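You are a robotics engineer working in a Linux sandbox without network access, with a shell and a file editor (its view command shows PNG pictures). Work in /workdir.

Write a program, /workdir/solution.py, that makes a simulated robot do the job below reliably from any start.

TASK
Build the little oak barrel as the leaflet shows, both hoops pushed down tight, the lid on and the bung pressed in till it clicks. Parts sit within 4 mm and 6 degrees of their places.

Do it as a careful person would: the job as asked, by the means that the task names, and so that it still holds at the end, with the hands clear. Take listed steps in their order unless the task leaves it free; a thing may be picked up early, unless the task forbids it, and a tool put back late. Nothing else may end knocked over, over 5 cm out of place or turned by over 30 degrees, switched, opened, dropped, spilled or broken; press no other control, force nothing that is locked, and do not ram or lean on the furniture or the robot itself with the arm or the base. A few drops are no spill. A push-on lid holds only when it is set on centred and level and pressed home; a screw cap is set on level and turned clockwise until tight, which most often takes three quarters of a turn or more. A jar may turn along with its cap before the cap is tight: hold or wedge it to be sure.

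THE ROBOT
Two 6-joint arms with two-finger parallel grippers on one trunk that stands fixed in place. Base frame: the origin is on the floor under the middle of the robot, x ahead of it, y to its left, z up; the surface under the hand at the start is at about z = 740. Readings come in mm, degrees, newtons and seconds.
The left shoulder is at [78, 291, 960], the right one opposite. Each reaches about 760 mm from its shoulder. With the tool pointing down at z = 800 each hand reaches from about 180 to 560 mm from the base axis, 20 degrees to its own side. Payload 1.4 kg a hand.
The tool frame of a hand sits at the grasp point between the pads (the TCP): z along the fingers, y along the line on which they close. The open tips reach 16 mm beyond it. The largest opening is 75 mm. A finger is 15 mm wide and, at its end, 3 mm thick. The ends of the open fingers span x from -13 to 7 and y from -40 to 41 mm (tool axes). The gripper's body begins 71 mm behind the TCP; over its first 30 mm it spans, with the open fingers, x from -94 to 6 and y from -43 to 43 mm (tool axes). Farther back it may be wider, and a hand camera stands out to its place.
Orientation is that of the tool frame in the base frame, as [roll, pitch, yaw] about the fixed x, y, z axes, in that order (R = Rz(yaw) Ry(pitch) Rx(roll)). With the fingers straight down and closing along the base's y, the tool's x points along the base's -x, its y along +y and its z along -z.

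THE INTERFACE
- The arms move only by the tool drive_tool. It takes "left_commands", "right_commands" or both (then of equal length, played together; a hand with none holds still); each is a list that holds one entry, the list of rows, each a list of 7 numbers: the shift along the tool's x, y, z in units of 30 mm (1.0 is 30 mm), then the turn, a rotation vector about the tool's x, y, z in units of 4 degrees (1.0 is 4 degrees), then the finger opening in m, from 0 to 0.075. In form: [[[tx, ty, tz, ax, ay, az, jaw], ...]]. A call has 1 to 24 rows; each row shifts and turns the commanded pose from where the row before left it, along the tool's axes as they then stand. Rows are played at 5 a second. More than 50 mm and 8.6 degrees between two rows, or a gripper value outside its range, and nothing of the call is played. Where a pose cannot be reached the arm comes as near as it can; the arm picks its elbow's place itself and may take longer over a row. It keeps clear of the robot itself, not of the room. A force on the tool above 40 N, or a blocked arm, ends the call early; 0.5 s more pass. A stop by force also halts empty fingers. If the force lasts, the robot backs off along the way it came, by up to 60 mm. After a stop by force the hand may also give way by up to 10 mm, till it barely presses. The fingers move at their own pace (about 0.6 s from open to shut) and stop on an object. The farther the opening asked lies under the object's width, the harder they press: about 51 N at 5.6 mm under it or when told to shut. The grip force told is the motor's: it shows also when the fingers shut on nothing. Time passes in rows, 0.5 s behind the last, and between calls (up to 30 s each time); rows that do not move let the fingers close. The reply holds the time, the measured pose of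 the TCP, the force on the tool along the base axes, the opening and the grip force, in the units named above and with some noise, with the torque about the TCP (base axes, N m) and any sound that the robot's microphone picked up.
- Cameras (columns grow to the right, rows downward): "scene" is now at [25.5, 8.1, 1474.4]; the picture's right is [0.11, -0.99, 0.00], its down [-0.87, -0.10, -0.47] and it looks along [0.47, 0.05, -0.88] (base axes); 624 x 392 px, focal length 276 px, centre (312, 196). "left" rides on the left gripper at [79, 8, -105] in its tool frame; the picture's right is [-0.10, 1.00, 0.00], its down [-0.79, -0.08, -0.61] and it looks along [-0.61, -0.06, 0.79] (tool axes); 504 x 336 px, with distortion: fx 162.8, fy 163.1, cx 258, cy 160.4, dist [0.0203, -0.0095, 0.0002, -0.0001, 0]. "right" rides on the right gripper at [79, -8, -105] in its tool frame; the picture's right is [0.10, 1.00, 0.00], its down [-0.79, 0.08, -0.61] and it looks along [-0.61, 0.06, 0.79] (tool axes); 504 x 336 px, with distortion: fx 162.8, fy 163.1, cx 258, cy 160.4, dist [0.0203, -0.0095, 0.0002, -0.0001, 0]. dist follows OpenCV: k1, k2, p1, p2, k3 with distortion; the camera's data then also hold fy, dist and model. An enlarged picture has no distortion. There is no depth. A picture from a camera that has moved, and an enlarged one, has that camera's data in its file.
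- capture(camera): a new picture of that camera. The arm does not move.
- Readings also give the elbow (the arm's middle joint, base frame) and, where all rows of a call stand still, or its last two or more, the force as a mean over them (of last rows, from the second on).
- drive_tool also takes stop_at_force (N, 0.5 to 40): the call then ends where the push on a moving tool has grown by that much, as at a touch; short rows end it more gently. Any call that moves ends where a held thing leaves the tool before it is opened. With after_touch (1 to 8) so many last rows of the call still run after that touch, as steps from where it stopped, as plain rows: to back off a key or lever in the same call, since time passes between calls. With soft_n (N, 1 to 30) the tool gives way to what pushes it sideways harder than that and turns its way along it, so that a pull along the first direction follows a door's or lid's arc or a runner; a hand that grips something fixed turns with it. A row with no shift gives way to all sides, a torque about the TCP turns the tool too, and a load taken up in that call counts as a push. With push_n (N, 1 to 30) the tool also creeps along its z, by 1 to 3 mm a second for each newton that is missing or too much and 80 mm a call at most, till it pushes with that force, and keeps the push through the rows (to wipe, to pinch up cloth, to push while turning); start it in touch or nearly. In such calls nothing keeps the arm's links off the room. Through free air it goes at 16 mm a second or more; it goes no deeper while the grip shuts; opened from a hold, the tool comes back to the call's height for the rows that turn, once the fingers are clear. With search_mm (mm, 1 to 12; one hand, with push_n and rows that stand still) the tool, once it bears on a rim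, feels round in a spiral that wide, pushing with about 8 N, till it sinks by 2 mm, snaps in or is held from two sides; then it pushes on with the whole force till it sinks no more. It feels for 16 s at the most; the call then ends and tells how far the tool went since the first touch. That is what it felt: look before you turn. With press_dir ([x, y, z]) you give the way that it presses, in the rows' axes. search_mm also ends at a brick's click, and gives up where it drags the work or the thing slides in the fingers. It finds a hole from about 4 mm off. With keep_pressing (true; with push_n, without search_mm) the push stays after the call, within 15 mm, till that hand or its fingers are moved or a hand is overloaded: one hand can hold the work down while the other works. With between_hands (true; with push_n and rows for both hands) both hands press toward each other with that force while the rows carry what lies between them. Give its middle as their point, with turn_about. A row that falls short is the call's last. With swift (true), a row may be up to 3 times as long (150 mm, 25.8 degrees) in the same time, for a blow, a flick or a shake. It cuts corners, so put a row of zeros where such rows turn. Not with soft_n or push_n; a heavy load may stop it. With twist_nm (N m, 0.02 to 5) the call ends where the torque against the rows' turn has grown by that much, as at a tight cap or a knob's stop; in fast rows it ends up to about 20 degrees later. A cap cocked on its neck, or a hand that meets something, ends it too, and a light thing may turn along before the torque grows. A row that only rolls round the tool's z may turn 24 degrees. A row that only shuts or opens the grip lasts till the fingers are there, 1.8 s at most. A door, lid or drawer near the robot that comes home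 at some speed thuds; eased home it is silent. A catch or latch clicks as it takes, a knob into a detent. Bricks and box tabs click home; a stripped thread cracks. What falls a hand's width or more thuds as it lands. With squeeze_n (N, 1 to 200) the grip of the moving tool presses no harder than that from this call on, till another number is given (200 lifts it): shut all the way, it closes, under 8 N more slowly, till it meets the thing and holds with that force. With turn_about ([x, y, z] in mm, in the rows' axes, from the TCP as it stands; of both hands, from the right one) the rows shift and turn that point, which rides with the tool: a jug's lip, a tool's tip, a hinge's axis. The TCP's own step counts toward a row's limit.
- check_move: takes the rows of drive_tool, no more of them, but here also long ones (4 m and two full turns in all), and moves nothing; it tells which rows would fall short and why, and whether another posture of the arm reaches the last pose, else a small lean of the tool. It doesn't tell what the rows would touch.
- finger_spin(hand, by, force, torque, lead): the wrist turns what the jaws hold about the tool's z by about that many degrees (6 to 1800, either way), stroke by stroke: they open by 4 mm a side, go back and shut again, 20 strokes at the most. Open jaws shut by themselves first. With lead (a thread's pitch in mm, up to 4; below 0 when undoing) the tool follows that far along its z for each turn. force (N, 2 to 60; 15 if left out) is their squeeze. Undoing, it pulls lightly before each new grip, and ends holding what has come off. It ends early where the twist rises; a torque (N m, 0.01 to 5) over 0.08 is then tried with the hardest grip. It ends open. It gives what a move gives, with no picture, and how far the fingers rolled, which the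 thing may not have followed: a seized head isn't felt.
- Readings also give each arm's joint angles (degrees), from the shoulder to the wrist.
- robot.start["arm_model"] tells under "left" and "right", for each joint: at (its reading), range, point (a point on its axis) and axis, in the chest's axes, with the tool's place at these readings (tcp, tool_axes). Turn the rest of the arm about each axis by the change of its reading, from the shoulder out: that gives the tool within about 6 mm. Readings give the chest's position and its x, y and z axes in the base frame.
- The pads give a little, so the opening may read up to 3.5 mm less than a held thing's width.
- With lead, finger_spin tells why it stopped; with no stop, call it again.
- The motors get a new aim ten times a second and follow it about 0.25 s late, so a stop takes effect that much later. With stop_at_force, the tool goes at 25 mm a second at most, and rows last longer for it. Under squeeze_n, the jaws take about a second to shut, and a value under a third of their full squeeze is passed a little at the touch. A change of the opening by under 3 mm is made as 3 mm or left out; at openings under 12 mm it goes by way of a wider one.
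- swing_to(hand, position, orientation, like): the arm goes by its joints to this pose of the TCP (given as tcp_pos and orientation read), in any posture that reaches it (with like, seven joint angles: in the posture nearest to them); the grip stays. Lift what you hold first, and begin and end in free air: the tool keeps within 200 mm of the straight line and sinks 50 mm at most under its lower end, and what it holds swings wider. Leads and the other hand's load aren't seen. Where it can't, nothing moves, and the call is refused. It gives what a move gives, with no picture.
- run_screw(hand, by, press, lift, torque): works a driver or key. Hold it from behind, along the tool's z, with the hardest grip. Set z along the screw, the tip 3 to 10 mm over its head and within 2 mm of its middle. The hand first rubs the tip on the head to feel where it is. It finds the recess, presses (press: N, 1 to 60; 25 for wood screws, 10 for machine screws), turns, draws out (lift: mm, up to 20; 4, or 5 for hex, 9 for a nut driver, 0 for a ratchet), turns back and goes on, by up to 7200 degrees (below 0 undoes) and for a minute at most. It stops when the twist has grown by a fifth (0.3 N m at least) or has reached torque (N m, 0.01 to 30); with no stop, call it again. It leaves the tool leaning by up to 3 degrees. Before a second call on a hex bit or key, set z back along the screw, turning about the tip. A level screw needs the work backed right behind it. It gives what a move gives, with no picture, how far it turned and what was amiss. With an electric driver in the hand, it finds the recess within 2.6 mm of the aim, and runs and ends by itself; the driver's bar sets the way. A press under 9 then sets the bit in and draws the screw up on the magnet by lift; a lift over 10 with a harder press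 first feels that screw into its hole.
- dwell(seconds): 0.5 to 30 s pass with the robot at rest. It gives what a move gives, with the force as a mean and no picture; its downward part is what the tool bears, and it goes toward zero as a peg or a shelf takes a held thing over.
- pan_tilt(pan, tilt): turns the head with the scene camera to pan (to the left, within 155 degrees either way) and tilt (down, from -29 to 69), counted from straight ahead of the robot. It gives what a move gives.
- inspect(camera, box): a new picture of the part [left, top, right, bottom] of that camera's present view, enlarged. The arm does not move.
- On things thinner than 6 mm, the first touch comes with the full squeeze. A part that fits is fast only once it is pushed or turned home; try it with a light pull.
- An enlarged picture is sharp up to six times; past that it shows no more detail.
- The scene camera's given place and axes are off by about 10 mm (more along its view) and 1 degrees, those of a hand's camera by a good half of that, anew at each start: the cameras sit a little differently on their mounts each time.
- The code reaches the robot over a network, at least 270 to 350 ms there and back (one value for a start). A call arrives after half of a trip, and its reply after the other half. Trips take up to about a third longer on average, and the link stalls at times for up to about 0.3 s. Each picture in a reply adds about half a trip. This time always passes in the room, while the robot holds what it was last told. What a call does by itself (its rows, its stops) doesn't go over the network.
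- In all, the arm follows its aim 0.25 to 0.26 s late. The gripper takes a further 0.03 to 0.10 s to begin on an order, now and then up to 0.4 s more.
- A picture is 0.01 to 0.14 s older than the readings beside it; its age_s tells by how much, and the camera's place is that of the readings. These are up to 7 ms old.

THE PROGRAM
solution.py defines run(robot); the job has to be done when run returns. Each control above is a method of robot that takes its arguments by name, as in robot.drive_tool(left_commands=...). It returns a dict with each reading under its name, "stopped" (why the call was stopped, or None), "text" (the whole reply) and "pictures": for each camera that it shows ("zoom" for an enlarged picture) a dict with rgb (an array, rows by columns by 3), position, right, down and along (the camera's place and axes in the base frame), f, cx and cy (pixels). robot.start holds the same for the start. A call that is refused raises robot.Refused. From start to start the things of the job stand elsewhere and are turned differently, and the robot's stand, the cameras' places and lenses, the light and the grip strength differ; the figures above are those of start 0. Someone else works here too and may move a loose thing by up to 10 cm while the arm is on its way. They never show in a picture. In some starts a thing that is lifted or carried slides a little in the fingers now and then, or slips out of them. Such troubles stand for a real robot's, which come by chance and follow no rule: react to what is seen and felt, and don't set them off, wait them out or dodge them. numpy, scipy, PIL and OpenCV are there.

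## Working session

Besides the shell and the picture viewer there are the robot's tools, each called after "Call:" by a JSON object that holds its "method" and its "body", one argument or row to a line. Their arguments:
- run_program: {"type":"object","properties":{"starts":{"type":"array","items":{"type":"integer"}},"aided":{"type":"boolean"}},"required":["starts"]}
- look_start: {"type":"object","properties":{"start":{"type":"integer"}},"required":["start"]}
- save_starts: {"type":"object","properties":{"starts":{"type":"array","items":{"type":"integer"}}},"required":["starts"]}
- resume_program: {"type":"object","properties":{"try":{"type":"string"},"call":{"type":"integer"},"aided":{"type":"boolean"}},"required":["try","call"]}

Start 0 reads:
time_s: 0.0
left_tcp_pos: [295.2, 155.7, 1019.0]
left_orientation: [179.7, -0.2, 179.8]
left_force: [-0.6, -0.6, 0.3]
left_ft_torque: [0.01, -0.01, 0.0]
left_finger_gap: 75.0
left_grasp_force: 0.1
left_joint angles: [27.4, 10.1, 0.0, 84.7, 85.5, 90.2, 27.2]
left_elbow: [119.1, 269.0, 1219.9]
right_tcp_pos: [313.0, -117.0, 962.9]
right_orientation: [179.7, 0.2, 179.5]
right_force: [-0.4, 0.2, 0.3]
right_ft_torque: [0.02, -0.01, 0.0]
right_finger_gap: 75.0
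right_grasp_force: 0.0
right_joint angles: [31.5, 16.6, 0.0, 89.3, 73.8, 89.8, 32.0]
right_elbow: [141.1, -250.0, 1213.0]
chest position: [-0.0, -0.1, 959.9]
chest axes: [[1.0, -0.0004, 0.0], [0.0004, 1.0, 0.0], [0.0, 0.0, 1.0]]
head pan, tilt: [6.4, 61.7]
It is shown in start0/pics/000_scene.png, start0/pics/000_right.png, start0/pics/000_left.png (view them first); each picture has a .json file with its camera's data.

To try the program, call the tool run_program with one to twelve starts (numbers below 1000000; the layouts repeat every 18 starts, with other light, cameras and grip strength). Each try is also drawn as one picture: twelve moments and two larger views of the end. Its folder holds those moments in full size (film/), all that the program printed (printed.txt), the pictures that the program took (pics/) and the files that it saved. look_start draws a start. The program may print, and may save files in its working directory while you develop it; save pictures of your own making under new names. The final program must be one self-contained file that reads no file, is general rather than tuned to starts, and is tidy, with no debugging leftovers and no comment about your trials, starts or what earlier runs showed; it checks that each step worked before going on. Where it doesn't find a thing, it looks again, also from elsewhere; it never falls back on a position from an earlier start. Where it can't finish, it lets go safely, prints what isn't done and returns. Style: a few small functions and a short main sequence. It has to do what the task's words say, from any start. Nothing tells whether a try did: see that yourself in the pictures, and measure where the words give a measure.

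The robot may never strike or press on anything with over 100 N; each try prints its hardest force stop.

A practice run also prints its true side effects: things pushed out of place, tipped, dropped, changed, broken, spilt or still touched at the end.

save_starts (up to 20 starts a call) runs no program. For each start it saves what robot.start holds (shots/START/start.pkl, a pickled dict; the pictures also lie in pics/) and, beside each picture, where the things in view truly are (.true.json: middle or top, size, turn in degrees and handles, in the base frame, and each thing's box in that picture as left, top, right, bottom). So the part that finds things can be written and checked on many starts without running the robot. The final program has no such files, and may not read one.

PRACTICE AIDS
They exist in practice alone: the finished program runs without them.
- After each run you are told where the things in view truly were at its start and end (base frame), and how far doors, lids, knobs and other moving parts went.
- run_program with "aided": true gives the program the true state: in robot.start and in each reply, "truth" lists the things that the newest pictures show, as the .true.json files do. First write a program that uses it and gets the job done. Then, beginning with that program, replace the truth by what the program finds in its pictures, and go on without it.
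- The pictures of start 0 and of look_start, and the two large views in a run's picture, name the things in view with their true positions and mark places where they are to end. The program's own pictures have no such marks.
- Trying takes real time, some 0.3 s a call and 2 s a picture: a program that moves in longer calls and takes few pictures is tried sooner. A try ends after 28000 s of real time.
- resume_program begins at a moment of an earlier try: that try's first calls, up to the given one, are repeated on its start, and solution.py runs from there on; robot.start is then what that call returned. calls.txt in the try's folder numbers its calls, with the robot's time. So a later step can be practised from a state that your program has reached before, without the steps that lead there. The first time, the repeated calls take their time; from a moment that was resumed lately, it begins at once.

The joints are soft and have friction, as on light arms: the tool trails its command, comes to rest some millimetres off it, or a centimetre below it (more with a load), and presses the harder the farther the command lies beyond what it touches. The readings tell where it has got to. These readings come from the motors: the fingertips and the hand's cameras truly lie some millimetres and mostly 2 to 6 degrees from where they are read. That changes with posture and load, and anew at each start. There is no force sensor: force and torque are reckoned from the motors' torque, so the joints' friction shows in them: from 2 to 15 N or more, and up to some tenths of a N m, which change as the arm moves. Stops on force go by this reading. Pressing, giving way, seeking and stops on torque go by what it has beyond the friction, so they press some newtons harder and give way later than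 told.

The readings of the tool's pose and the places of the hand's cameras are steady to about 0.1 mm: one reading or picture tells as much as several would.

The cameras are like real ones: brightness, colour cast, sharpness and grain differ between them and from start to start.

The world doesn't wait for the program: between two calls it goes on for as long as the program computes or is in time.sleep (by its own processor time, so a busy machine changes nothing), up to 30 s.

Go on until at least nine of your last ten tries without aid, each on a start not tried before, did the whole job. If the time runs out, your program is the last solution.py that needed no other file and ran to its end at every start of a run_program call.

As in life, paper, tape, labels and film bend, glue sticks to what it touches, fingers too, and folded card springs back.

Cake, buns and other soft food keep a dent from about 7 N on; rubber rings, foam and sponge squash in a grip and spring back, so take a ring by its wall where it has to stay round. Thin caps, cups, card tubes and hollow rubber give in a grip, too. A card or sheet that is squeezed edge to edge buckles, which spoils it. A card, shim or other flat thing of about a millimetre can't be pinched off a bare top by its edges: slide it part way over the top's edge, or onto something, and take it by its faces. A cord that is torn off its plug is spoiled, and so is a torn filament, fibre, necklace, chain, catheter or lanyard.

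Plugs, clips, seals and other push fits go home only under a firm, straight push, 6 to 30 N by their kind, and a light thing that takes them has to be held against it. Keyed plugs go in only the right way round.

```bash
cd /workdir; ls -laR . | head -50; cat start0/pics/*.json; nproc; free -g; python3 -V
```

```text
.:
total 16
drwxr-xr-x  4 agent agent 4096 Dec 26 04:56 .
drwxr-xr-x 22 root  root  4096 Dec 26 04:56 ..
drwxr-xr-x  2 agent agent 4096 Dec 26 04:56 pics
drwxr-xr-x  3 agent agent 4096 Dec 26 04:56 start0

./pics:
total 8
drwxr-xr-x 2 agent agent 4096 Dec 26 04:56 .
drwxr-xr-x 4 agent agent 4096 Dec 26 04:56 ..

./start0:
total 12
drwxr-xr-x 3 agent agent 4096 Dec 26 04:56 .
drwxr-xr-x 4 agent agent 4096 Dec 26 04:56 ..
drwxr-xr-x 2 agent agent 4096 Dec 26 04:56 pics

./start0/pics:
total 900
drwxr-xr-x 2 agent agent   4096 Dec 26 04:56 .
drwxr-xr-x 3 agent agent   4096 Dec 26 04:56 ..
-rw-r--r-- 1 agent agent    276 Jan  1  1970 000_left.json
-rw-r--r-- 1 agent agent 259353 Jan  1  1970 000_left.png
-rw-r--r-- 1 agent agent    274 Jan  1  1970 000_right.json
-rw-r--r-- 1 agent agent 246002 Jan  1  1970 000_right.png
-rw-r--r-- 1 agent agent    193 Jan  1  1970 000_scene.json
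-rw-r--r-- 1 agent agent 387071 Jan  1  1970 000_scene.png
{"position": [216.8, 163.4, 1125.0], "right": [0.1024, 0.9948, 0.0058], "down": [0.7882, -0.0847, 0.6096], "along": [0.6069, -0.0579, -0.7926], "f": 162.8, "cx": 258.0, "cy": 160.4, "fy": 163.1, "dist": [0.0203, -0.0095, 0.0002, -0.0001, 0], "model": "radial", "age_s": 0.052}{"position": [233.8, -125.4, 1068.5], "right": [-0.087, 0.9962, 0.0057], "down": [0.7859, 0.0652, 0.6149], "along": [0.6122, 0.058, -0.7886], "f": 162.8, "cx": 258.0, "cy": 160.4, "fy": 163.1, "dist": [0.0203, -0.0095, 0.0002, -0.0001, 0], "model": "radial", "age_s": 0.031}{"position": [25.5, 8.1, 1474.4], "right": [0.1115, -0.9938, 0.0], "down": [-0.8748, -0.0982, -0.4745], "along": [0.4715, 0.0529, -0.8803], "f": 276.0, "cx": 312.0, "cy": 196.0, "age_s": 0.041}2
               total        used        free      shared  buff/cache   available
Mem:               3           0           3           0           0           3
Swap:              0           0           0
Python 3.13.15
```

View /workdir/start0/pics/000_scene.png

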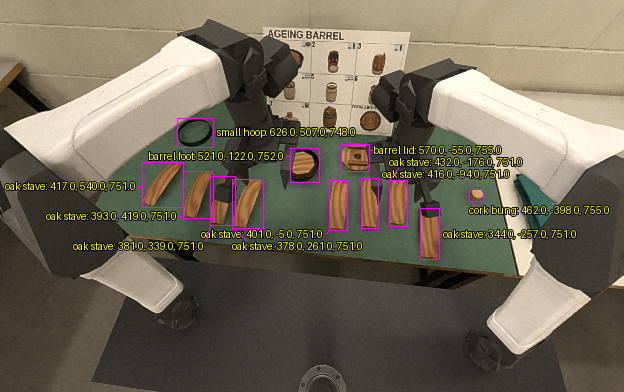

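View /workdir/start0/pics/000_right.png

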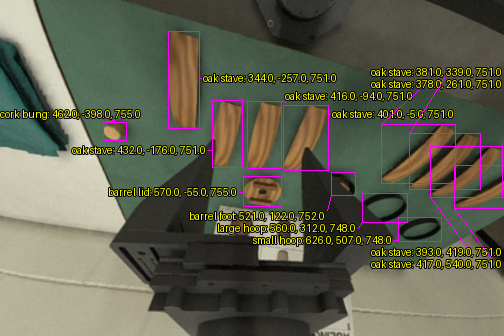

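View /workdir/start0/pics/000_left.png

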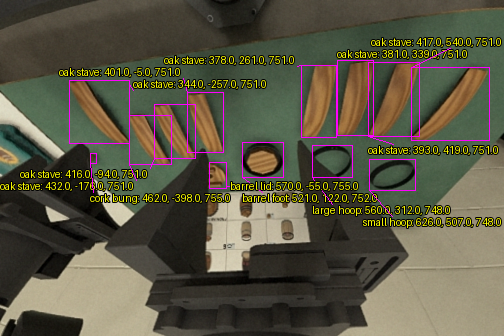

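Call:
{"method": "save_starts", "body": {
  "starts": [0,1,2,3,4,5,6,7,8,9,10,11,12,13,14,15,16,17]
}}

```text
shots/0: start.pkl, pics/000_scene.true.json, pics/000_right.true.json, pics/000_left.true.json
shots/1: start.pkl, pics/000_scene.true.json, pics/000_right.true.json, pics/000_left.true.json
shots/2: start.pkl, pics/000_scene.true.json, pics/000_right.true.json, pics/000_left.true.json
shots/3: start.pkl, pics/000_scene.true.json, pics/000_right.true.json, pics/000_left.true.json
shots/4: start.pkl, pics/000_scene.true.json, pics/000_right.true.json, pics/000_left.true.json
shots/5: start.pkl, pics/000_scene.true.json, pics/000_right.true.json, pics/000_left.true.json
shots/6: start.pkl, pics/000_scene.true.json, pics/000_right.true.json, pics/000_left.true.json
shots/7: start.pkl, pics/000_scene.true.json, pics/000_right.true.json, pics/000_left.true.json
shots/8: start.pkl, pics/000_scene.true.json, pics/000_right.true.json, pics/000_left.true.json
shots/9: start.pkl, pics/000_scene.true.json, pics/000_right.true.json, pics/000_left.true.json
shots/10: start.pkl, pics/000_scene.true.json, pics/000_right.true.json, pics/000_left.true.json
shots/11: start.pkl, pics/000_scene.true.json, pics/000_right.true.json, pics/000_left.true.json
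shots/12: start.pkl, pics/000_scene.true.json, pics/000_right.true.json, pics/000_left.true.json
shots/13: start.pkl, pics/000_scene.true.json, pics/000_right.true.json, pics/000_left.true.json
shots/14: start.pkl, pics/000_scene.true.json, pics/000_right.true.json, pics/000_left.true.json
shots/15: start.pkl, pics/000_scene.true.json, pics/000_right.true.json, pics/000_left.true.json
shots/16: start.pkl, pics/000_scene.true.json, pics/000_right.true.json, pics/000_left.true.json
shots/17: start.pkl, pics/000_scene.true.json, pics/000_right.true.json, pics/000_left.true.json
```

Call:
{"method": "look_start", "body": {
  "start": 1
}}

```text
time_s: 0.0
left_tcp_pos: [265.3, 64.4, 963.1]
left_orientation: [-179.7, 0.0, 179.8]
left_force: [-1.0, 0.4, 0.0]
left_ft_torque: [-0.01, 0.03, 0.03]
left_finger_gap: 74.9
left_grasp_force: 0.0
left_joint angles: [43.2, 15.4, 0.0, 90.8, 73.5, 89.7, 43.1]
left_elbow: [126.1, 238.2, 1214.2]
right_tcp_pos: [321.4, -229.8, 962.9]
right_orientation: [179.8, 0.1, -179.9]
right_force: [0.4, -0.8, -0.3]
right_ft_torque: [-0.02, 0.02, 0.02]
right_finger_gap: 74.9
right_grasp_force: 0.0
right_joint angles: [12.9, 9.0, 0.0, 98.7, 72.2, 89.9, 12.8]
right_elbow: [120.2, -286.1, 1220.8]
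chest position: [-0.2, -0.1, 960.0]
chest axes: [[1.0, -0.0004, 0.0], [0.0004, 1.0, 0.0], [0.0, 0.0, 1.0]]
head pan, tilt: [-2.1, 62.9]
pictures: runs/002_start1/pics/000_scene.png, runs/002_start1/pics/000_right.png, runs/002_start1/pics/000_left.png
```

```bash
cd /workdir; cat shots/0/pics/000_scene.true.json; echo; python3 -c "
import pickle,numpy as np
d=pickle.load(open('shots/0/start.pkl','rb'))
for k,v in d.items():
    if k=='pictures':
        for c,p in v.items(): print(c,{a:(b.shape if hasattr(b,'shape') and b.ndim==3 else b) for a,b in p.items()})
    else: print(k,v)
"; pip list 2>/dev/null
```

```text
{"time_s": 0.0, "things": [{"name": "barrel foot", "centre": [521.0, 122.0, 752.0], "size": [120.0, 120.0, 25.0], "yaw": 107.0, "tilt": 0, "foot_top_z": [740.0, 765.0], "box": [290, 148, 319, 182]}, {"name": "oak stave", "centre": [401.0, -5.0, 751.0], "size": [22.0, 49.0, 160.0], "yaw": -153.0, "tilt": 90, "foot_top_z": [740.0, 762.0], "box": [329, 180, 347, 230]}, {"name": "oak stave", "centre": [416.0, -94.0, 751.0], "size": [22.0, 49.0, 160.0], "yaw": -151.0, "tilt": 90, "foot_top_z": [740.0, 762.0], "box": [361, 178, 378, 228]}, {"name": "oak stave", "centre": [432.0, -176.0, 751.0], "size": [22.0, 49.0, 160.0], "yaw": -178.0, "tilt": 90, "foot_top_z": [740.0, 762.0], "box": [389, 180, 407, 226]}, {"name": "oak stave", "centre": [344.0, -257.0, 751.0], "size": [22.0, 49.0, 160.0], "yaw": 152.0, "tilt": 90, "foot_top_z": [740.0, 762.0], "box": [420, 208, 439, 259]}, {"name": "oak stave", "centre": [378.0, 261.0, 751.0], "size": [22.0, 49.0, 160.0], "yaw": -160.0, "tilt": 90, "foot_top_z": [740.0, 762.0], "box": [232, 179, 263, 228]}, {"name": "oak stave", "centre": [381.0, 339.0, 751.0], "size": [22.0, 49.0, 160.0], "yaw": -146.0, "tilt": 90, "foot_top_z":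 [740.0, 762.0], "box": [210, 176, 235, 225]}, {"name": "oak stave", "centre": [393.0, 419.0, 751.0], "size": [22.0, 49.0, 160.0], "yaw": 120.0, "tilt": 90, "foot_top_z": [740.0, 762.0], "box": [183, 171, 213, 218]}, {"name": "oak stave", "centre": [417.0, 540.0, 751.0], "size": [22.0, 49.0, 160.0], "yaw": 150.0, "tilt": 90, "foot_top_z": [740.0, 762.0], "box": [142, 162, 183, 207]}, {"name": "large hoop", "centre": [560.0, 312.0, 748.0], "size": [128.0, 128.0, 17.0], "yaw": 173.0, "tilt": 0, "foot_top_z": [740.0, 757.0]}, {"name": "small hoop", "centre": [626.0, 507.0, 748.0], "size": [120.0, 120.0, 16.0], "yaw": 6.0, "tilt": 0, "foot_top_z": [740.0, 756.0], "box": [177, 118, 213, 147]}, {"name": "barrel lid", "centre": [570.0, -55.0, 755.0], "size": [104.0, 104.0, 30.0], "yaw": 2.0, "tilt": 0, "foot_top_z": [740.0, 770.0], "box": [341, 144, 369, 171]}, {"name": "cork bung", "centre": [462.0, -398.0, 755.0], "size": [31.0, 30.0, 30.0], "yaw": 97.0, "tilt": 0, "foot_top_z": [740.0, 770.0], "box": [469, 189, 483, 201]}]}
stopped None
text time_s: 0.0
left_tcp_pos: [295.2, 155.7, 1019.0]
left_orientation: [179.7, -0.2, 179.8]
left_force: [-0.6, -0.6, 0.3]
left_ft_torque: [0.01, -0.01, 0.0]
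left_finger_gap: 75.0
left_grasp_force: 0.1
left_joint angles: [27.4, 10.1, 0.0, 84.7, 85.5, 90.2, 27.2]
left_elbow: [119.1, 269.0, 1219.9]
right_tcp_pos: [313.0, -117.0, 962.9]
right_orientation: [179.7, 0.2, 179.5]
right_force: [-0.4, 0.2, 0.3]
right_ft_torque: [0.02, -0.01, 0.0]
right_finger_gap: 75.0
right_grasp_force: 0.0
right_joint angles: [31.5, 16.6, 0.0, 89.3, 73.8, 89.8, 32.0]
right_elbow: [141.1, -250.0, 1213.0]
chest position: [-0.0, -0.1, 959.9]
chest axes: [[1.0, -0.0004, 0.0], [0.0004, 1.0, 0.0], [0.0, 0.0, 1.0]]
head pan, tilt: [6.4, 61.7]
time_s 0.0
left_tcp_pos [295.2, 155.7, 1019.0]
left_orientation [179.7, -0.2, 179.8]
left_force [-0.6, -0.6, 0.3]
left_ft_torque [0.01, -0.01, 0.0]
left_finger_gap 75.0
left_grasp_force 0.1
left_joint angles [27.4, 10.1, 0.0, 84.7, 85.5, 90.2, 27.2]
left_elbow [119.1, 269.0, 1219.9]
right_tcp_pos [313.0, -117.0, 962.9]
right_orientation [179.7, 0.2, 179.5]
right_force [-0.4, 0.2, 0.3]
right_ft_torque [0.02, -0.01, 0.0]
right_finger_gap 75.0
right_grasp_force 0.0
right_joint angles [31.5, 16.6, 0.0, 89.3, 73.8, 89.8, 32.0]
right_elbow [141.1, -250.0, 1213.0]
chest position [-0.0, -0.1, 959.9]
chest axes [[1.0, -0.0004, 0.0], [0.0004, 1.0, 0.0], [0.0, 0.0, 1.0]]
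head pan, tilt [6.4, 61.7]
scene {'position': array([  25.5,    8.1, 1474.4]), 'right': array([ 0.1115, -0.9938,  0.    ]), 'down': array([-0.8748, -0.0982, -0.4745]), 'along': array([ 0.4715,  0.0529, -0.8803]), 'f': 276.0, 'cx': 312.0, 'cy': 196.0, 'age_s': 0.041, 'rgb': (392, 624, 3)}
right {'position': array([ 233.8, -125.4, 1068.5]), 'right': array([-0.087 ,  0.9962,  0.0057]), 'down': array([0.7859, 0.0652, 0.6149]), 'along': array([ 0.6122,  0.058 , -0.7886]), 'f': 162.8, 'cx': 258.0, 'cy': 160.4, 'fy': 163.1, 'dist': array([ 0.0203, -0.0095,  0.0002, -0.0001,  0.    ]), 'model': 'radial', 'age_s': 0.031, 'rgb': (336, 504, 3)}
left {'position': array([ 216.8,  163.4, 1125. ]), 'right': array([0.1024, 0.9948, 0.0058]), 'down': array([ 0.7882, -0.0847,  0.6096]), 'along': array([ 0.6069, -0.0579, -0.7926]), 'f': 162.8, 'cx': 258.0, 'cy': 160.4, 'fy': 163.1, 'dist': array([ 0.0203, -0.0095,  0.0002, -0.0001,  0.    ]), 'model': 'radial', 'age_s': 0.052, 'rgb': (336, 504, 3)}
arm_model {'left': {'at': [27.41, 10.09, 0.0, 84.71, 85.49, 90.18, 27.24], 'range': [[-148.0, 173.0], [-88.0, 118.0], [0.0, 0.0], [2.0, 175.0], [-88.0, 88.0], [2.0, 178.0], [-118.0, 118.0]], 'point': [[60.0, 300.0, -40.9], [77.7, 290.8, 0.0], [77.7, 290.8, 0.0], [118.8, 269.5, 259.9], [340.0, 154.8, 299.2], [374.7, 136.8, 225.0], [339.6, 155.1, 189.9]], 'axis': [[0.0, 0.0, -1.0], [0.4604, 0.8877, 0.0], [0.0, 0.0, 0.0], [0.4604, 0.8877, 0.0], [0.4604, 0.8877, 0.0], [0.8877, -0.4604, -0.0049], [0.0029, -0.0051, 1.0]], 'slides': [False, False, False, False, False, False, False], 'tcp': [295.2, 155.9, 59.1], 'tool_axes': [[-1.0, 0.0031, 0.0029], [0.0031, 1.0, 0.0051], [-0.0029, 0.0051, -1.0]]}, 'right': {'at': [31.53, 16.61, 0.0, 89.33, 73.77, 89.83, 32.04], 'range': [[-148.0, 173.0], [-88.0, 118.0],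 [0.0, 0.0], [2.0, 175.0], [-88.0, 88.0], [2.0, 178.0], [-118.0, 118.0]], 'point': [[60.0, -300.0, -40.9], [77.0, -289.5, 0.0], [77.0, -289.5, 0.0], [141.4, -250.0, 253.0], [356.2, -118.2, 243.4], [390.2, -97.4, 169.6], [356.6, -117.9, 134.1]], 'axis': [[0.0, 0.0, 1.0], [-0.523, 0.8524, 0.0], [0.0, 0.0, 0.0], [-0.523, 0.8524, 0.0], [-0.523, 0.8524, 0.0], [-0.8524, -0.5229, -0.005], [0.0027, 0.0051, -1.0]], 'slides': [False, False, False, False, False, False, False], 'tcp': [313.0, -116.8, 3.0], 'tool_axes': [[-1.0, 0.0089, -0.0027], [0.0089, 0.9999, 0.0051], [0.0027, 0.0051, -1.0]]}}
```

View /workdir/runs/002_start1/pics/000_scene.png

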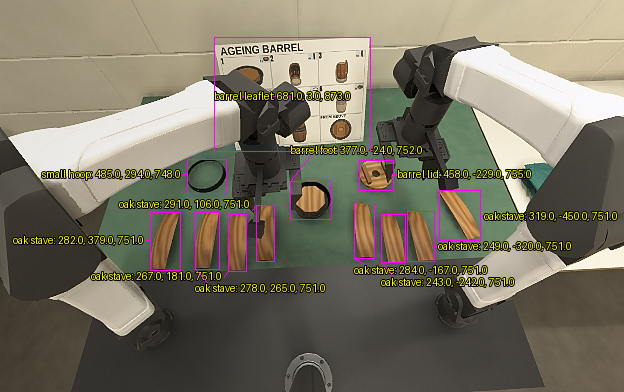

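```bash
cd /workdir; python3 -c "
import json,numpy as np,pickle
for s in range(18):
    th={}
    for c in ['scene','left','right']:
        for t in json.load(open(f'shots/{s}/pics/000_{c}.true.json'))['things']:
            th[(t['name'],tuple(t['centre']))]=t
    d=pickle.load(open(f'shots/{s}/start.pkl','rb'))
    print('---',s,d['left_tcp_pos'],d['right_tcp_pos'],d['head pan, tilt'])
    for k,t in sorted(th.items(),key=lambda a:(a[0][0],a[0][1][1])):
        print('  ',t['name'],t['centre'],t['size'],t['yaw'],t['tilt'],t['foot_top_z'],{a:b for a,b in t.items() if a not in('name','centre','size','yaw','tilt','foot_top_z','box')} or '')
"
python3 -c "
from PIL import Image
for k in range(2):
  W=Image.new('RGB',(624*3,392*3))
  for i in range(9):
    W.paste(Image.open(f'/workdir/shots/{k*9+i}/pics/000_scene.png'),(624*(i%3),392*(i//3)))
  W.save(f'/workdir/pics/m{k}.png')
"
```

```text
--- 0 [295.2, 155.7, 1019.0] [313.0, -117.0, 962.9] [6.4, 61.7]
   barrel foot [521.0, 122.0, 752.0] [120.0, 120.0, 25.0] 107.0 0 [740.0, 765.0] 
   barrel lid [570.0, -55.0, 755.0] [104.0, 104.0, 30.0] 2.0 0 [740.0, 770.0] 
   cork bung [462.0, -398.0, 755.0] [31.0, 30.0, 30.0] 97.0 0 [740.0, 770.0] 
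   large hoop [560.0, 312.0, 748.0] [128.0, 128.0, 17.0] 173.0 0 [740.0, 757.0] 
   oak stave [344.0, -257.0, 751.0] [22.0, 49.0, 160.0] 152.0 90 [740.0, 762.0] 
   oak stave [432.0, -176.0, 751.0] [22.0, 49.0, 160.0] -178.0 90 [740.0, 762.0] 
   oak stave [416.0, -94.0, 751.0] [22.0, 49.0, 160.0] -151.0 90 [740.0, 762.0] 
   oak stave [401.0, -5.0, 751.0] [22.0, 49.0, 160.0] -153.0 90 [740.0, 762.0] 
   oak stave [378.0, 261.0, 751.0] [22.0, 49.0, 160.0] -160.0 90 [740.0, 762.0] 
   oak stave [381.0, 339.0, 751.0] [22.0, 49.0, 160.0] -146.0 90 [740.0, 762.0] 
   oak stave [393.0, 419.0, 751.0] [22.0, 49.0, 160.0] 120.0 90 [740.0, 762.0] 
   oak stave [417.0, 540.0, 751.0] [22.0, 49.0, 160.0] 150.0 90 [740.0, 762.0] 
   small hoop [626.0, 507.0, 748.0] [120.0, 120.0, 16.0] 6.0 0 [740.0, 756.0] 
--- 1 [265.3, 64.4, 963.1] [321.4, -229.8, 962.9] [-2.1, 62.9]
   barrel foot [377.0, -24.0, 752.0] [120.0, 120.0, 25.0] -180.0 0 [740.0, 765.0] 
   barrel leaflet [681.0, 3.0, 873.0] [420.0, 193.0, 265.0] -88.0 0 [740.0, 1005.0] 
   barrel lid [458.0, -229.0, 755.0] [104.0, 104.0, 30.0] -79.0 0 [740.0, 770.0] 
   cork bung [567.0, -275.0, 755.0] [31.0, 30.0, 30.0] 42.0 0 [740.0, 770.0] 
   large hoop [476.0, 134.0, 748.0] [128.0, 128.0, 17.0] 177.0 0 [740.0, 757.0] 
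   oak stave [319.0, -450.0, 751.0] [22.0, 49.0, 160.0] 169.0 90 [740.0, 762.0] 
   oak stave [249.0, -320.0, 751.0] [22.0, 49.0, 160.0] -173.0 90 [740.0, 762.0] 
   oak stave [243.0, -242.0, 751.0] [22.0, 49.0, 160.0] -152.0 90 [740.0, 762.0] 
   oak stave [284.0, -167.0, 751.0] [22.0, 49.0, 160.0] -154.0 90 [740.0, 762.0] 
   oak stave [291.0, 106.0, 751.0] [22.0, 49.0, 160.0] -151.0 90 [740.0, 762.0] 
   oak stave [267.0, 181.0, 751.0] [22.0, 49.0, 160.0] -145.0 90 [740.0, 762.0] 
   oak stave [278.0, 265.0, 751.0] [22.0, 49.0, 160.0] 119.0 90 [740.0, 762.0] 
   oak stave [282.0, 379.0, 751.0] [22.0, 49.0, 160.0] 160.0 90 [740.0, 762.0] 
   small hoop [485.0, 294.0, 748.0] [120.0, 120.0, 16.0] 168.0 0 [740.0, 756.0] 
--- 2 [302.9, 390.2, 960.9] [296.1, -261.5, 962.9] [-8.8, 54.9]
   barrel foot [478.0, -69.0, 752.0] [120.0, 120.0, 25.0] -120.0 0 [740.0, 765.0] 
   barrel lid [559.0, -344.0, 755.0] [104.0, 104.0, 30.0] -119.0 0 [740.0, 770.0] 
   cork bung [296.0, -546.0, 755.0] [31.0, 30.0, 30.0] 109.0 0 [740.0, 770.0] 
   large hoop [507.0, 101.0, 748.0] [128.0, 128.0, 17.0] 175.0 0 [740.0, 757.0] 
   oak stave [350.0, -458.0, 751.0] [22.0, 49.0, 160.0] 151.0 90 [740.0, 762.0] 
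   oak stave [354.0, -374.0, 751.0] [22.0, 49.0, 160.0] 175.0 90 [740.0, 762.0] 
   oak stave [374.0, -282.0, 751.0] [22.0, 49.0, 160.0] -150.0 90 [740.0, 762.0] 
   oak stave [376.0, -207.0, 751.0] [22.0, 49.0, 160.0] -147.0 90 [740.0, 762.0] 
   oak stave [332.0, 64.0, 751.0] [22.0, 49.0, 160.0] -156.0 90 [740.0, 762.0] 
   oak stave [303.0, 136.0, 751.0] [22.0, 49.0, 160.0] -150.0 90 [740.0, 762.0] 
   oak stave [329.0, 216.0, 751.0] [22.0, 49.0, 160.0] 115.0 90 [740.0, 762.0] 
   oak stave [336.0, 354.0, 751.0] [22.0, 49.0, 160.0] -177.0 90 [740.0, 762.0] 
   small hoop [579.0, 368.0, 748.0] [120.0, 120.0, 16.0] 29.0 0 [740.0, 756.0] 
--- 3 [330.7, 215.9, 962.8] [268.8, -50.6, 963.1] [5.4, 64.7]
   barrel foot [320.0, 93.0, 752.0] [120.0, 120.0, 25.0] 86.0 0 [740.0, 765.0] 
   barrel leaflet [696.0, 106.0, 873.0] [420.0, 193.0, 265.0] -94.0 0 [740.0, 1005.0] 
   barrel lid [516.0, -87.0, 755.0] [104.0, 104.0, 30.0] 89.0 0 [740.0, 770.0] 
   cork bung [426.0, -123.0, 755.0] [31.0, 30.0, 30.0] 174.0 0 [740.0, 770.0] 
   large hoop [494.0, 151.0, 748.0] [128.0, 128.0, 17.0] -172.0 0 [740.0, 757.0] 
   oak stave [400.0, -355.0, 751.0] [22.0, 49.0, 160.0] 152.0 90 [740.0, 762.0] 
   oak stave [279.0, -234.0, 751.0] [22.0, 49.0, 160.0] -170.0 90 [740.0, 762.0] 
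   oak stave [273.0, -153.0, 751.0] [22.0, 49.0, 160.0] -151.0 90 [740.0, 762.0] 
   oak stave [315.0, -59.0, 751.0] [22.0, 49.0, 160.0] -147.0 90 [740.0, 762.0] 
   oak stave [248.0, 211.0, 751.0] [22.0, 49.0, 160.0] -144.0 90 [740.0, 762.0] 
   oak stave [259.0, 297.0, 751.0] [22.0, 49.0, 160.0] -141.0 90 [740.0, 762.0] 
   oak stave [272.0, 377.0, 751.0] [22.0, 49.0, 160.0] 122.0 90 [740.0, 762.0] 
   oak stave [310.0, 480.0, 751.0] [22.0, 49.0, 160.0] 147.0 90 [740.0, 762.0] 
   small hoop [480.0, 362.0, 748.0] [120.0, 120.0, 16.0] 10.0 0 [740.0, 756.0] 
--- 4 [292.0, 411.4, 961.4] [326.2, -272.8, 1006.3] [-13.2, 63.8]
   barrel foot [315.0, -60.0, 752.0] [120.0, 120.0, 25.0] 85.0 0 [740.0, 765.0] 
   barrel lid [538.0, -135.0, 755.0] [104.0, 104.0, 30.0] -42.0 0 [740.0, 770.0] 
   cork bung [617.0, -365.0, 755.0] [31.0, 30.0, 30.0] -24.0 0 [740.0, 770.0] 
   large hoop [534.0, 145.0, 748.0] [128.0, 128.0, 17.0] -170.0 0 [740.0, 757.0] 
   oak stave [384.0, -485.0, 751.0] [22.0, 49.0, 160.0] 165.0 90 [740.0, 762.0] 
   oak stave [310.0, -375.0, 751.0] [22.0, 49.0, 160.0] -177.0 90 [740.0, 762.0] 
   oak stave [300.0, -300.0, 751.0] [22.0, 49.0, 160.0] -148.0 90 [740.0, 762.0] 
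   oak stave [338.0, -186.0, 751.0] [22.0, 49.0, 160.0] -159.0 90 [740.0, 762.0] 
   oak stave [309.0, 51.0, 751.0] [22.0, 49.0, 160.0] -148.0 90 [740.0, 762.0] 
   oak stave [362.0, 138.0, 751.0] [22.0, 49.0, 160.0] -148.0 90 [740.0, 762.0] 
   oak stave [338.0, 224.0, 751.0] [22.0, 49.0, 160.0] 126.0 90 [740.0, 762.0] 
   oak stave [327.0, 335.0, 751.0] [22.0, 49.0, 160.0] 147.0 90 [740.0, 762.0] 
   small hoop [541.0, 346.0, 748.0] [120.0, 120.0, 16.0] 26.0 0 [740.0, 756.0] 
--- 5 [294.5, 403.9, 960.5] [327.2, -221.1, 963.0] [-8.1, 55.2]
   barrel foot [449.0, -87.0, 752.0] [120.0, 120.0, 25.0] -178.0 0 [740.0, 765.0] 
   barrel leaflet [711.0, -74.0, 873.0] [420.0, 193.0, 265.0] -86.0 0 [740.0, 1005.0] 
   barrel lid [530.0, -255.0, 755.0] [104.0, 104.0, 30.0] -86.0 0 [740.0, 770.0] 
   cork bung [486.0, -419.0, 755.0] [31.0, 30.0, 30.0] -123.0 0 [740.0, 770.0] 
   large hoop [516.0, 152.0, 748.0] [128.0, 128.0, 17.0] 173.0 0 [740.0, 757.0] 
   oak stave [422.0, -506.0, 751.0] [22.0, 49.0, 160.0] 161.0 90 [740.0, 762.0] 
   oak stave [332.0, -367.0, 751.0] [22.0, 49.0, 160.0] -176.0 90 [740.0, 762.0] 
   oak stave [342.0, -286.0, 751.0] [22.0, 49.0, 160.0] -158.0 90 [740.0, 762.0] 
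   oak stave [375.0, -206.0, 751.0] [22.0, 49.0, 160.0] -157.0 90 [740.0, 762.0] 
   oak stave [390.0, 37.0, 751.0] [22.0, 49.0, 160.0] -150.0 90 [740.0, 762.0] 
   oak stave [312.0, 126.0, 751.0] [22.0, 49.0, 160.0] -157.0 90 [740.0, 762.0] 
   oak stave [320.0, 218.0, 751.0] [22.0, 49.0, 160.0] 130.0 90 [740.0, 762.0] 
   oak stave [337.0, 331.0, 751.0] [22.0, 49.0, 160.0] 168.0 90 [740.0, 762.0] 
   small hoop [530.0, 337.0, 748.0] [120.0, 120.0, 16.0] -92.0 0 [740.0, 756.0] 
--- 6 [280.8, 430.5, 961.5] [327.1, -222.1, 1010.5] [1.1, 64.4]
   barrel foot [482.0, -7.0, 752.0] [120.0, 120.0, 25.0] -50.0 0 [740.0, 765.0] 
   barrel leaflet [703.0, -105.0, 873.0] [420.0, 193.0, 265.0] -95.0 0 [740.0, 1005.0] 
   barrel lid [472.0, -227.0, 755.0] [104.0, 104.0, 30.0] -134.0 0 [740.0, 770.0] 
   cork bung [448.0, -358.0, 755.0] [31.0, 30.0, 30.0] 57.0 0 [740.0, 770.0] 
   large hoop [455.0, 160.0, 748.0] [128.0, 128.0, 17.0] -180.0 0 [740.0, 757.0] 
   oak stave [303.0, -419.0, 751.0] [22.0, 49.0, 160.0] 141.0 90 [740.0, 762.0] 
   oak stave [276.0, -328.0, 751.0] [22.0, 49.0, 160.0] -176.0 90 [740.0, 762.0] 
   oak stave [279.0, -243.0, 751.0] [22.0, 49.0, 160.0] -153.0 90 [740.0, 762.0] 
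   oak stave [291.0, -164.0, 751.0] [22.0, 49.0, 160.0] -161.0 90 [740.0, 762.0] 
   oak stave [255.0, 83.0, 751.0] [22.0, 49.0, 160.0] -133.0 90 [740.0, 762.0] 
   oak stave [257.0, 195.0, 751.0] [22.0, 49.0, 160.0] -151.0 90 [740.0, 762.0] 
   oak stave [287.0, 275.0, 751.0] [22.0, 49.0, 160.0] 121.0 90 [740.0, 762.0] 
   oak stave [317.0, 377.0, 751.0] [22.0, 49.0, 160.0] 178.0 90 [740.0, 762.0] 
   small hoop [516.0, 372.0, 748.0] [120.0, 120.0, 16.0] -46.0 0 [740.0, 756.0] 
--- 7 [217.6, 292.1, 800.7] [272.7, -27.7, 963.0] [8.1, 65.0]
   barrel foot [460.0, 101.0, 752.0] [120.0, 120.0, 25.0] 88.0 0 [740.0, 765.0] 
   barrel lid [473.0, -51.0, 755.0] [104.0, 104.0, 30.0] 114.0 0 [740.0, 770.0] 
   cork bung [313.0, 66.0, 755.0] [31.0, 30.0, 30.0] 28.0 0 [740.0, 770.0] 
   large hoop [503.0, 280.0, 748.0] [128.0, 128.0, 17.0] 150.0 0 [740.0, 757.0] 
   oak stave [255.0, -346.0, 751.0] [22.0, 49.0, 160.0] 151.0 90 [740.0, 762.0] 
   oak stave [282.0, -227.0, 751.0] [22.0, 49.0, 160.0] -172.0 90 [740.0, 762.0] 
   oak stave [281.0, -140.0, 751.0] [22.0, 49.0, 160.0] -155.0 90 [740.0, 762.0] 
   oak stave [297.0, -58.0, 751.0] [22.0, 49.0, 160.0] -147.0 90 [740.0, 762.0] 
   oak stave [286.0, 171.0, 751.0] [22.0, 49.0, 160.0] -144.0 90 [740.0, 762.0] 
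   oak stave [302.0, 275.0, 751.0] [22.0, 49.0, 160.0] -144.0 90 [740.0, 762.0] 
   oak stave [286.0, 358.0, 751.0] [22.0, 49.0, 160.0] 121.0 90 [740.0, 762.0] 
   oak stave [274.0, 498.0, 751.0] [22.0, 49.0, 160.0] 138.0 90 [740.0, 762.0] 
   small hoop [456.0, 530.0, 748.0] [120.0, 120.0, 16.0] -68.0 0 [740.0, 756.0] 
--- 8 [316.6, 106.3, 986.6] [290.7, -164.0, 1006.2] [3.9, 62.9]
   barrel foot [386.0, -11.0, 752.0] [120.0, 120.0, 25.0] -119.0 0 [740.0, 765.0] 
   barrel lid [519.0, -176.0, 755.0] [104.0, 104.0, 30.0] -163.0 0 [740.0, 770.0] 
   cork bung [597.0, -340.0, 755.0] [31.0, 30.0, 30.0] 116.0 0 [740.0, 770.0] 
   large hoop [514.0, 159.0, 748.0] [128.0, 128.0, 17.0] -180.0 0 [740.0, 757.0] 
   oak stave [386.0, -420.0, 751.0] [22.0, 49.0, 160.0] 169.0 90 [740.0, 762.0] 
   oak stave [396.0, -322.0, 751.0] [22.0, 49.0, 160.0] -179.0 90 [740.0, 762.0] 
   oak stave [347.0, -237.0, 751.0] [22.0, 49.0, 160.0] -155.0 90 [740.0, 762.0] 
   oak stave [318.0, -146.0, 751.0] [22.0, 49.0, 160.0] -155.0 90 [740.0, 762.0] 
   oak stave [329.0, 113.0, 751.0] [22.0, 49.0, 160.0] -151.0 90 [740.0, 762.0] 
   oak stave [318.0, 202.0, 751.0] [22.0, 49.0, 160.0] -149.0 90 [740.0, 762.0] 
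   oak stave [343.0, 280.0, 751.0] [22.0, 49.0, 160.0] 118.0 90 [740.0, 762.0] 
   oak stave [352.0, 392.0, 751.0] [22.0, 49.0, 160.0] 137.0 90 [740.0, 762.0] 
   small hoop [602.0, 370.0, 748.0] [120.0, 120.0, 16.0] -40.0 0 [740.0, 756.0] 
--- 9 [324.4, 80.4, 963.2] [349.2, -184.0, 963.1] [1.7, 65.6]
   barrel foot [451.0, 32.0, 752.0] [120.0, 120.0, 25.0] 135.0 0 [740.0, 765.0] 
   barrel leaflet [666.0, 57.0, 873.0] [420.0, 193.0, 265.0] -89.0 0 [740.0, 1005.0] 
   barrel lid [436.0, -217.0, 755.0] [104.0, 104.0, 30.0] -87.0 0 [740.0, 770.0] 
   cork bung [554.0, -346.0, 755.0] [31.0, 30.0, 30.0] 94.0 0 [740.0, 770.0] 
   large hoop [453.0, 208.0, 748.0] [128.0, 128.0, 17.0] 174.0 0 [740.0, 757.0] 
   oak stave [285.0, -399.0, 751.0] [22.0, 49.0, 160.0] 131.0 90 [740.0, 762.0] 
   oak stave [278.0, -277.0, 751.0] [22.0, 49.0, 160.0] -172.0 90 [740.0, 762.0] 
   oak stave [270.0, -180.0, 751.0] [22.0, 49.0, 160.0] -143.0 90 [740.0, 762.0] 
   oak stave [388.0, -96.0, 751.0] [22.0, 49.0, 160.0] -151.0 90 [740.0, 762.0] 
   oak stave [261.0, 118.0, 751.0] [22.0, 49.0, 160.0] -146.0 90 [740.0, 762.0] 
   oak stave [243.0, 199.0, 751.0] [22.0, 49.0, 160.0] -150.0 90 [740.0, 762.0] 
   oak stave [277.0, 290.0, 751.0] [22.0, 49.0, 160.0] 133.0 90 [740.0, 762.0] 
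   oak stave [263.0, 443.0, 751.0] [22.0, 49.0, 160.0] 168.0 90 [740.0, 762.0] 
   small hoop [449.0, 376.0, 748.0] [120.0, 120.0, 16.0] -88.0 0 [740.0, 756.0] 
--- 10 [319.6, 234.2, 963.0] [271.1, -33.7, 963.2] [17.6, 64.6]
   barrel foot [453.0, 155.0, 752.0] [120.0, 120.0, 25.0] -108.0 0 [740.0, 765.0] 
   barrel leaflet [688.0, 94.0, 873.0] [420.0, 193.0, 265.0] -89.0 0 [740.0, 1005.0] 
   barrel lid [455.0, -18.0, 755.0] [104.0, 104.0, 30.0] -95.0 0 [740.0, 770.0] 
   cork bung [407.0, -190.0, 755.0] [31.0, 30.0, 30.0] 13.0 0 [740.0, 770.0] 
   large hoop [493.0, 312.0, 748.0] [128.0, 128.0, 17.0] -180.0 0 [740.0, 757.0] 
   oak stave [291.0, -304.0, 751.0] [22.0, 49.0, 160.0] 150.0 90 [740.0, 762.0] 
   oak stave [268.0, -178.0, 751.0] [22.0, 49.0, 160.0] -166.0 90 [740.0, 762.0] 
   oak stave [293.0, -87.0, 751.0] [22.0, 49.0, 160.0] -152.0 90 [740.0, 762.0] 
   oak stave [283.0, 11.0, 751.0] [22.0, 49.0, 160.0] -169.0 90 [740.0, 762.0] 
   oak stave [277.0, 241.0, 751.0] [22.0, 49.0, 160.0] -158.0 90 [740.0, 762.0] 
   oak stave [261.0, 339.0, 751.0] [22.0, 49.0, 160.0] -136.0 90 [740.0, 762.0] 
   oak stave [275.0, 423.0, 751.0] [22.0, 49.0, 160.0] 122.0 90 [740.0, 762.0] 
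   oak stave [259.0, 515.0, 751.0] [22.0, 49.0, 160.0] 172.0 90 [740.0, 762.0] 
   small hoop [464.0, 490.0, 748.0] [120.0, 120.0, 16.0] 175.0 0 [740.0, 756.0] 
--- 11 [310.2, 123.2, 963.4] [301.5, -143.9, 963.1] [-2.0, 63.9]
   barrel foot [291.0, 53.0, 752.0] [120.0, 120.0, 25.0] -92.0 0 [740.0, 765.0] 
   barrel leaflet [645.0, 112.0, 873.0] [420.0, 193.0, 265.0] -90.0 0 [740.0, 1005.0] 
   barrel lid [448.0, -52.0, 755.0] [104.0, 104.0, 30.0] 54.0 0 [740.0, 770.0] 
   cork bung [481.0, -234.0, 755.0] [31.0, 30.0, 30.0] 142.0 0 [740.0, 770.0] 
   large hoop [453.0, 175.0, 748.0] [128.0, 128.0, 17.0] 99.0 0 [740.0, 757.0] 
   oak stave [328.0, -393.0, 751.0] [22.0, 49.0, 160.0] 136.0 90 [740.0, 762.0] 
   oak stave [295.0, -274.0, 751.0] [22.0, 49.0, 160.0] -179.0 90 [740.0, 762.0] 
   oak stave [318.0, -183.0, 751.0] [22.0, 49.0, 160.0] -148.0 90 [740.0, 762.0] 
   oak stave [246.0, -75.0, 751.0] [22.0, 49.0, 160.0] -144.0 90 [740.0, 762.0] 
   oak stave [258.0, 158.0, 751.0] [22.0, 49.0, 160.0] -151.0 90 [740.0, 762.0] 
   oak stave [268.0, 227.0, 751.0] [22.0, 49.0, 160.0] -148.0 90 [740.0, 762.0] 
   oak stave [334.0, 317.0, 751.0] [22.0, 49.0, 160.0] 120.0 90 [740.0, 762.0] 
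   oak stave [315.0, 400.0, 751.0] [22.0, 49.0, 160.0] 166.0 90 [740.0, 762.0] 
   small hoop [537.0, 475.0, 748.0] [120.0, 120.0, 16.0] -142.0 0 [740.0, 756.0] 
--- 12 [336.9, 207.6, 963.0] [262.4, -76.1, 1006.9] [4.9, 65.4]
   barrel foot [476.0, 63.0, 752.0] [120.0, 120.0, 25.0] -125.0 0 [740.0, 765.0] 
   barrel leaflet [699.0, 84.0, 873.0] [420.0, 193.0, 265.0] -95.0 0 [740.0, 1005.0] 
   barrel lid [465.0, -109.0, 755.0] [104.0, 104.0, 30.0] -26.0 0 [740.0, 770.0] 
   cork bung [437.0, -291.0, 755.0] [31.0, 30.0, 30.0] -15.0 0 [740.0, 770.0] 
   large hoop [460.0, 259.0, 748.0] [128.0, 128.0, 17.0] -162.0 0 [740.0, 757.0] 
   oak stave [284.0, -358.0, 751.0] [22.0, 49.0, 160.0] 129.0 90 [740.0, 762.0] 
   oak stave [247.0, -218.0, 751.0] [22.0, 49.0, 160.0] -176.0 90 [740.0, 762.0] 
   oak stave [277.0, -148.0, 751.0] [22.0, 49.0, 160.0] -152.0 90 [740.0, 762.0] 
   oak stave [259.0, -68.0, 751.0] [22.0, 49.0, 160.0] -156.0 90 [740.0, 762.0] 
   oak stave [275.0, 156.0, 751.0] [22.0, 49.0, 160.0] -164.0 90 [740.0, 762.0] 
   oak stave [264.0, 289.0, 751.0] [22.0, 49.0, 160.0] -158.0 90 [740.0, 762.0] 
   oak stave [275.0, 373.0, 751.0] [22.0, 49.0, 160.0] 122.0 90 [740.0, 762.0] 
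   oak stave [315.0, 466.0, 751.0] [22.0, 49.0, 160.0] 161.0 90 [740.0, 762.0] 
   small hoop [527.0, 430.0, 748.0] [120.0, 120.0, 16.0] 7.0 0 [740.0, 756.0] 
--- 13 [304.5, 137.4, 962.9] [251.0, -105.9, 1019.2] [7.8, 64.0]
   barrel foot [471.0, 76.0, 752.0] [120.0, 120.0, 25.0] -42.0 0 [740.0, 765.0] 
   barrel lid [485.0, -173.0, 755.0] [104.0, 104.0, 30.0] -176.0 0 [740.0, 770.0] 
   cork bung [487.0, -317.0, 755.0] [31.0, 30.0, 30.0] 178.0 0 [740.0, 770.0] 
   large hoop [508.0, 255.0, 748.0] [128.0, 128.0, 17.0] 179.0 0 [740.0, 757.0] 
   oak stave [313.0, -340.0, 751.0] [22.0, 49.0, 160.0] 136.0 90 [740.0, 762.0] 
   oak stave [299.0, -237.0, 751.0] [22.0, 49.0, 160.0] -172.0 90 [740.0, 762.0] 
   oak stave [329.0, -143.0, 751.0] [22.0, 49.0, 160.0] -153.0 90 [740.0, 762.0] 
   oak stave [343.0, -66.0, 751.0] [22.0, 49.0, 160.0] -149.0 90 [740.0, 762.0] 
   oak stave [308.0, 208.0, 751.0] [22.0, 49.0, 160.0] -154.0 90 [740.0, 762.0] 
   oak stave [304.0, 280.0, 751.0] [22.0, 49.0, 160.0] -149.0 90 [740.0, 762.0] 
   oak stave [341.0, 369.0, 751.0] [22.0, 49.0, 160.0] 117.0 90 [740.0, 762.0] 
   oak stave [390.0, 493.0, 751.0] [22.0, 49.0, 160.0] -173.0 90 [740.0, 762.0] 
   small hoop [625.0, 418.0, 748.0] [120.0, 120.0, 16.0] -10.0 0 [740.0, 756.0] 
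--- 14 [307.7, 128.3, 963.2] [249.1, -111.0, 1025.4] [-4.1, 66.1]
   barrel foot [351.0, -32.0, 752.0] [120.0, 120.0, 25.0] -12.0 0 [740.0, 765.0] 
   barrel leaflet [694.0, 8.0, 873.0] [420.0, 193.0, 265.0] -94.0 0 [740.0, 1005.0] 
   barrel lid [472.0, -328.0, 755.0] [104.0, 104.0, 30.0] 106.0 0 [740.0, 770.0] 
   cork bung [514.0, -155.0, 755.0] [31.0, 30.0, 30.0] -55.0 0 [740.0, 770.0] 
   large hoop [481.0, 192.0, 748.0] [128.0, 128.0, 17.0] -8.0 0 [740.0, 757.0] 
   oak stave [298.0, -458.0, 751.0] [22.0, 49.0, 160.0] 159.0 90 [740.0, 762.0] 
   oak stave [270.0, -326.0, 751.0] [22.0, 49.0, 160.0] -178.0 90 [740.0, 762.0] 
   oak stave [278.0, -250.0, 751.0] [22.0, 49.0, 160.0] -156.0 90 [740.0, 762.0] 
   oak stave [277.0, -167.0, 751.0] [22.0, 49.0, 160.0] -159.0 90 [740.0, 762.0] 
   oak stave [275.0, 112.0, 751.0] [22.0, 49.0, 160.0] -154.0 90 [740.0, 762.0] 
   oak stave [259.0, 187.0, 751.0] [22.0, 49.0, 160.0] -147.0 90 [740.0, 762.0] 
   oak stave [264.0, 275.0, 751.0] [22.0, 49.0, 160.0] 120.0 90 [740.0, 762.0] 
   oak stave [255.0, 354.0, 751.0] [22.0, 49.0, 160.0] 154.0 90 [740.0, 762.0] 
   small hoop [483.0, 366.0, 748.0] [120.0, 120.0, 16.0] 162.0 0 [740.0, 756.0] 
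--- 15 [302.0, 387.7, 961.8] [366.0, -272.7, 962.9] [-3.5, 60.8]
   barrel foot [273.0, -37.0, 752.0] [120.0, 120.0, 25.0] -7.0 0 [740.0, 765.0] 
   barrel leaflet [666.0, -55.0, 873.0] [420.0, 193.0, 265.0] -90.0 0 [740.0, 1005.0] 
   barrel lid [474.0, -214.0, 755.0] [104.0, 104.0, 30.0] -110.0 0 [740.0, 770.0] 
   cork bung [414.0, -536.0, 755.0] [31.0, 30.0, 30.0] 64.0 0 [740.0, 770.0] 
   large hoop [462.0, 59.0, 748.0] [128.0, 128.0, 17.0] 163.0 0 [740.0, 757.0] 
   oak stave [275.0, -406.0, 751.0] [22.0, 49.0, 160.0] 152.0 90 [740.0, 762.0] 
   oak stave [248.0, -328.0, 751.0] [22.0, 49.0, 160.0] -167.0 90 [740.0, 762.0] 
   oak stave [273.0, -242.0, 751.0] [22.0, 49.0, 160.0] -151.0 90 [740.0, 762.0] 
   oak stave [304.0, -159.0, 751.0] [22.0, 49.0, 160.0] -163.0 90 [740.0, 762.0] 
   oak stave [270.0, 93.0, 751.0] [22.0, 49.0, 160.0] -154.0 90 [740.0, 762.0] 
   oak stave [317.0, 193.0, 751.0] [22.0, 49.0, 160.0] -154.0 90 [740.0, 762.0] 
   oak stave [244.0, 277.0, 751.0] [22.0, 49.0, 160.0] 118.0 90 [740.0, 762.0] 
   oak stave [271.0, 354.0, 751.0] [22.0, 49.0, 160.0] 166.0 90 [740.0, 762.0] 
   small hoop [459.0, 360.0, 748.0] [120.0, 120.0, 16.0] -85.0 0 [740.0, 756.0] 
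--- 16 [261.4, 82.0, 994.7] [363.4, -237.7, 963.0] [10.3, 66.4]
   barrel foot [456.0, -64.0, 752.0] [120.0, 120.0, 25.0] -99.0 0 [740.0, 765.0] 
   barrel leaflet [664.0, 4.0, 873.0] [420.0, 193.0, 265.0] -93.0 0 [740.0, 1005.0] 
   barrel lid [454.0, -238.0, 755.0] [104.0, 104.0, 30.0] 68.0 0 [740.0, 770.0] 
   cork bung [296.0, -391.0, 755.0] [31.0, 30.0, 30.0] -96.0 0 [740.0, 770.0] 
   large hoop [460.0, 216.0, 748.0] [128.0, 128.0, 17.0] 161.0 0 [740.0, 757.0] 
   oak stave [263.0, -309.0, 751.0] [22.0, 49.0, 160.0] 155.0 90 [740.0, 762.0] 
   oak stave [252.0, -234.0, 751.0] [22.0, 49.0, 160.0] -172.0 90 [740.0, 762.0] 
   oak stave [281.0, -121.0, 751.0] [22.0, 49.0, 160.0] -174.0 90 [740.0, 762.0] 
   oak stave [275.0, 69.0, 751.0] [22.0, 49.0, 160.0] -118.0 90 [740.0, 762.0] 
   oak stave [257.0, 191.0, 751.0] [22.0, 49.0, 160.0] -159.0 90 [740.0, 762.0] 
   oak stave [266.0, 302.0, 751.0] [22.0, 49.0, 160.0] -151.0 90 [740.0, 762.0] 
   oak stave [275.0, 373.0, 751.0] [22.0, 49.0, 160.0] 122.0 90 [740.0, 762.0] 
   oak stave [335.0, 510.0, 751.0] [22.0, 49.0, 160.0] 160.0 90 [740.0, 762.0] 
   small hoop [541.0, 484.0, 748.0] [120.0, 120.0, 16.0] 24.0 0 [740.0, 756.0] 
--- 17 [312.2, 116.2, 963.4] [304.7, -135.8, 1012.3] [-1.7, 60.2]
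   barrel foot [506.0, 11.0, 752.0] [120.0, 120.0, 25.0] -95.0 0 [740.0, 765.0] 
   barrel lid [549.0, -152.0, 755.0] [104.0, 104.0, 30.0] 66.0 0 [740.0, 770.0] 
   cork bung [619.0, -322.0, 755.0] [31.0, 30.0, 30.0] 6.0 0 [740.0, 770.0] 
   large hoop [560.0, 216.0, 748.0] [128.0, 128.0, 17.0] -174.0 0 [740.0, 757.0] 
   oak stave [467.0, -391.0, 751.0] [22.0, 49.0, 160.0] 123.0 90 [740.0, 762.0] 
   oak stave [391.0, -280.0, 751.0] [22.0, 49.0, 160.0] -171.0 90 [740.0, 762.0] 
   oak stave [381.0, -202.0, 751.0] [22.0, 49.0, 160.0] -152.0 90 [740.0, 762.0] 
   oak stave [369.0, -121.0, 751.0] [22.0, 49.0, 160.0] -156.0 90 [740.0, 762.0] 
   oak stave [383.0, 136.0, 751.0] [22.0, 49.0, 160.0] -161.0 90 [740.0, 762.0] 
   oak stave [361.0, 242.0, 751.0] [22.0, 49.0, 160.0] -152.0 90 [740.0, 762.0] 
   oak stave [381.0, 315.0, 751.0] [22.0, 49.0, 160.0] 120.0 90 [740.0, 762.0] 
   oak stave [378.0, 409.0, 751.0] [22.0, 49.0, 160.0] 175.0 90 [740.0, 762.0] 
   small hoop [569.0, 429.0, 748.0] [120.0, 120.0, 16.0] -117.0 0 [740.0, 756.0] 
```

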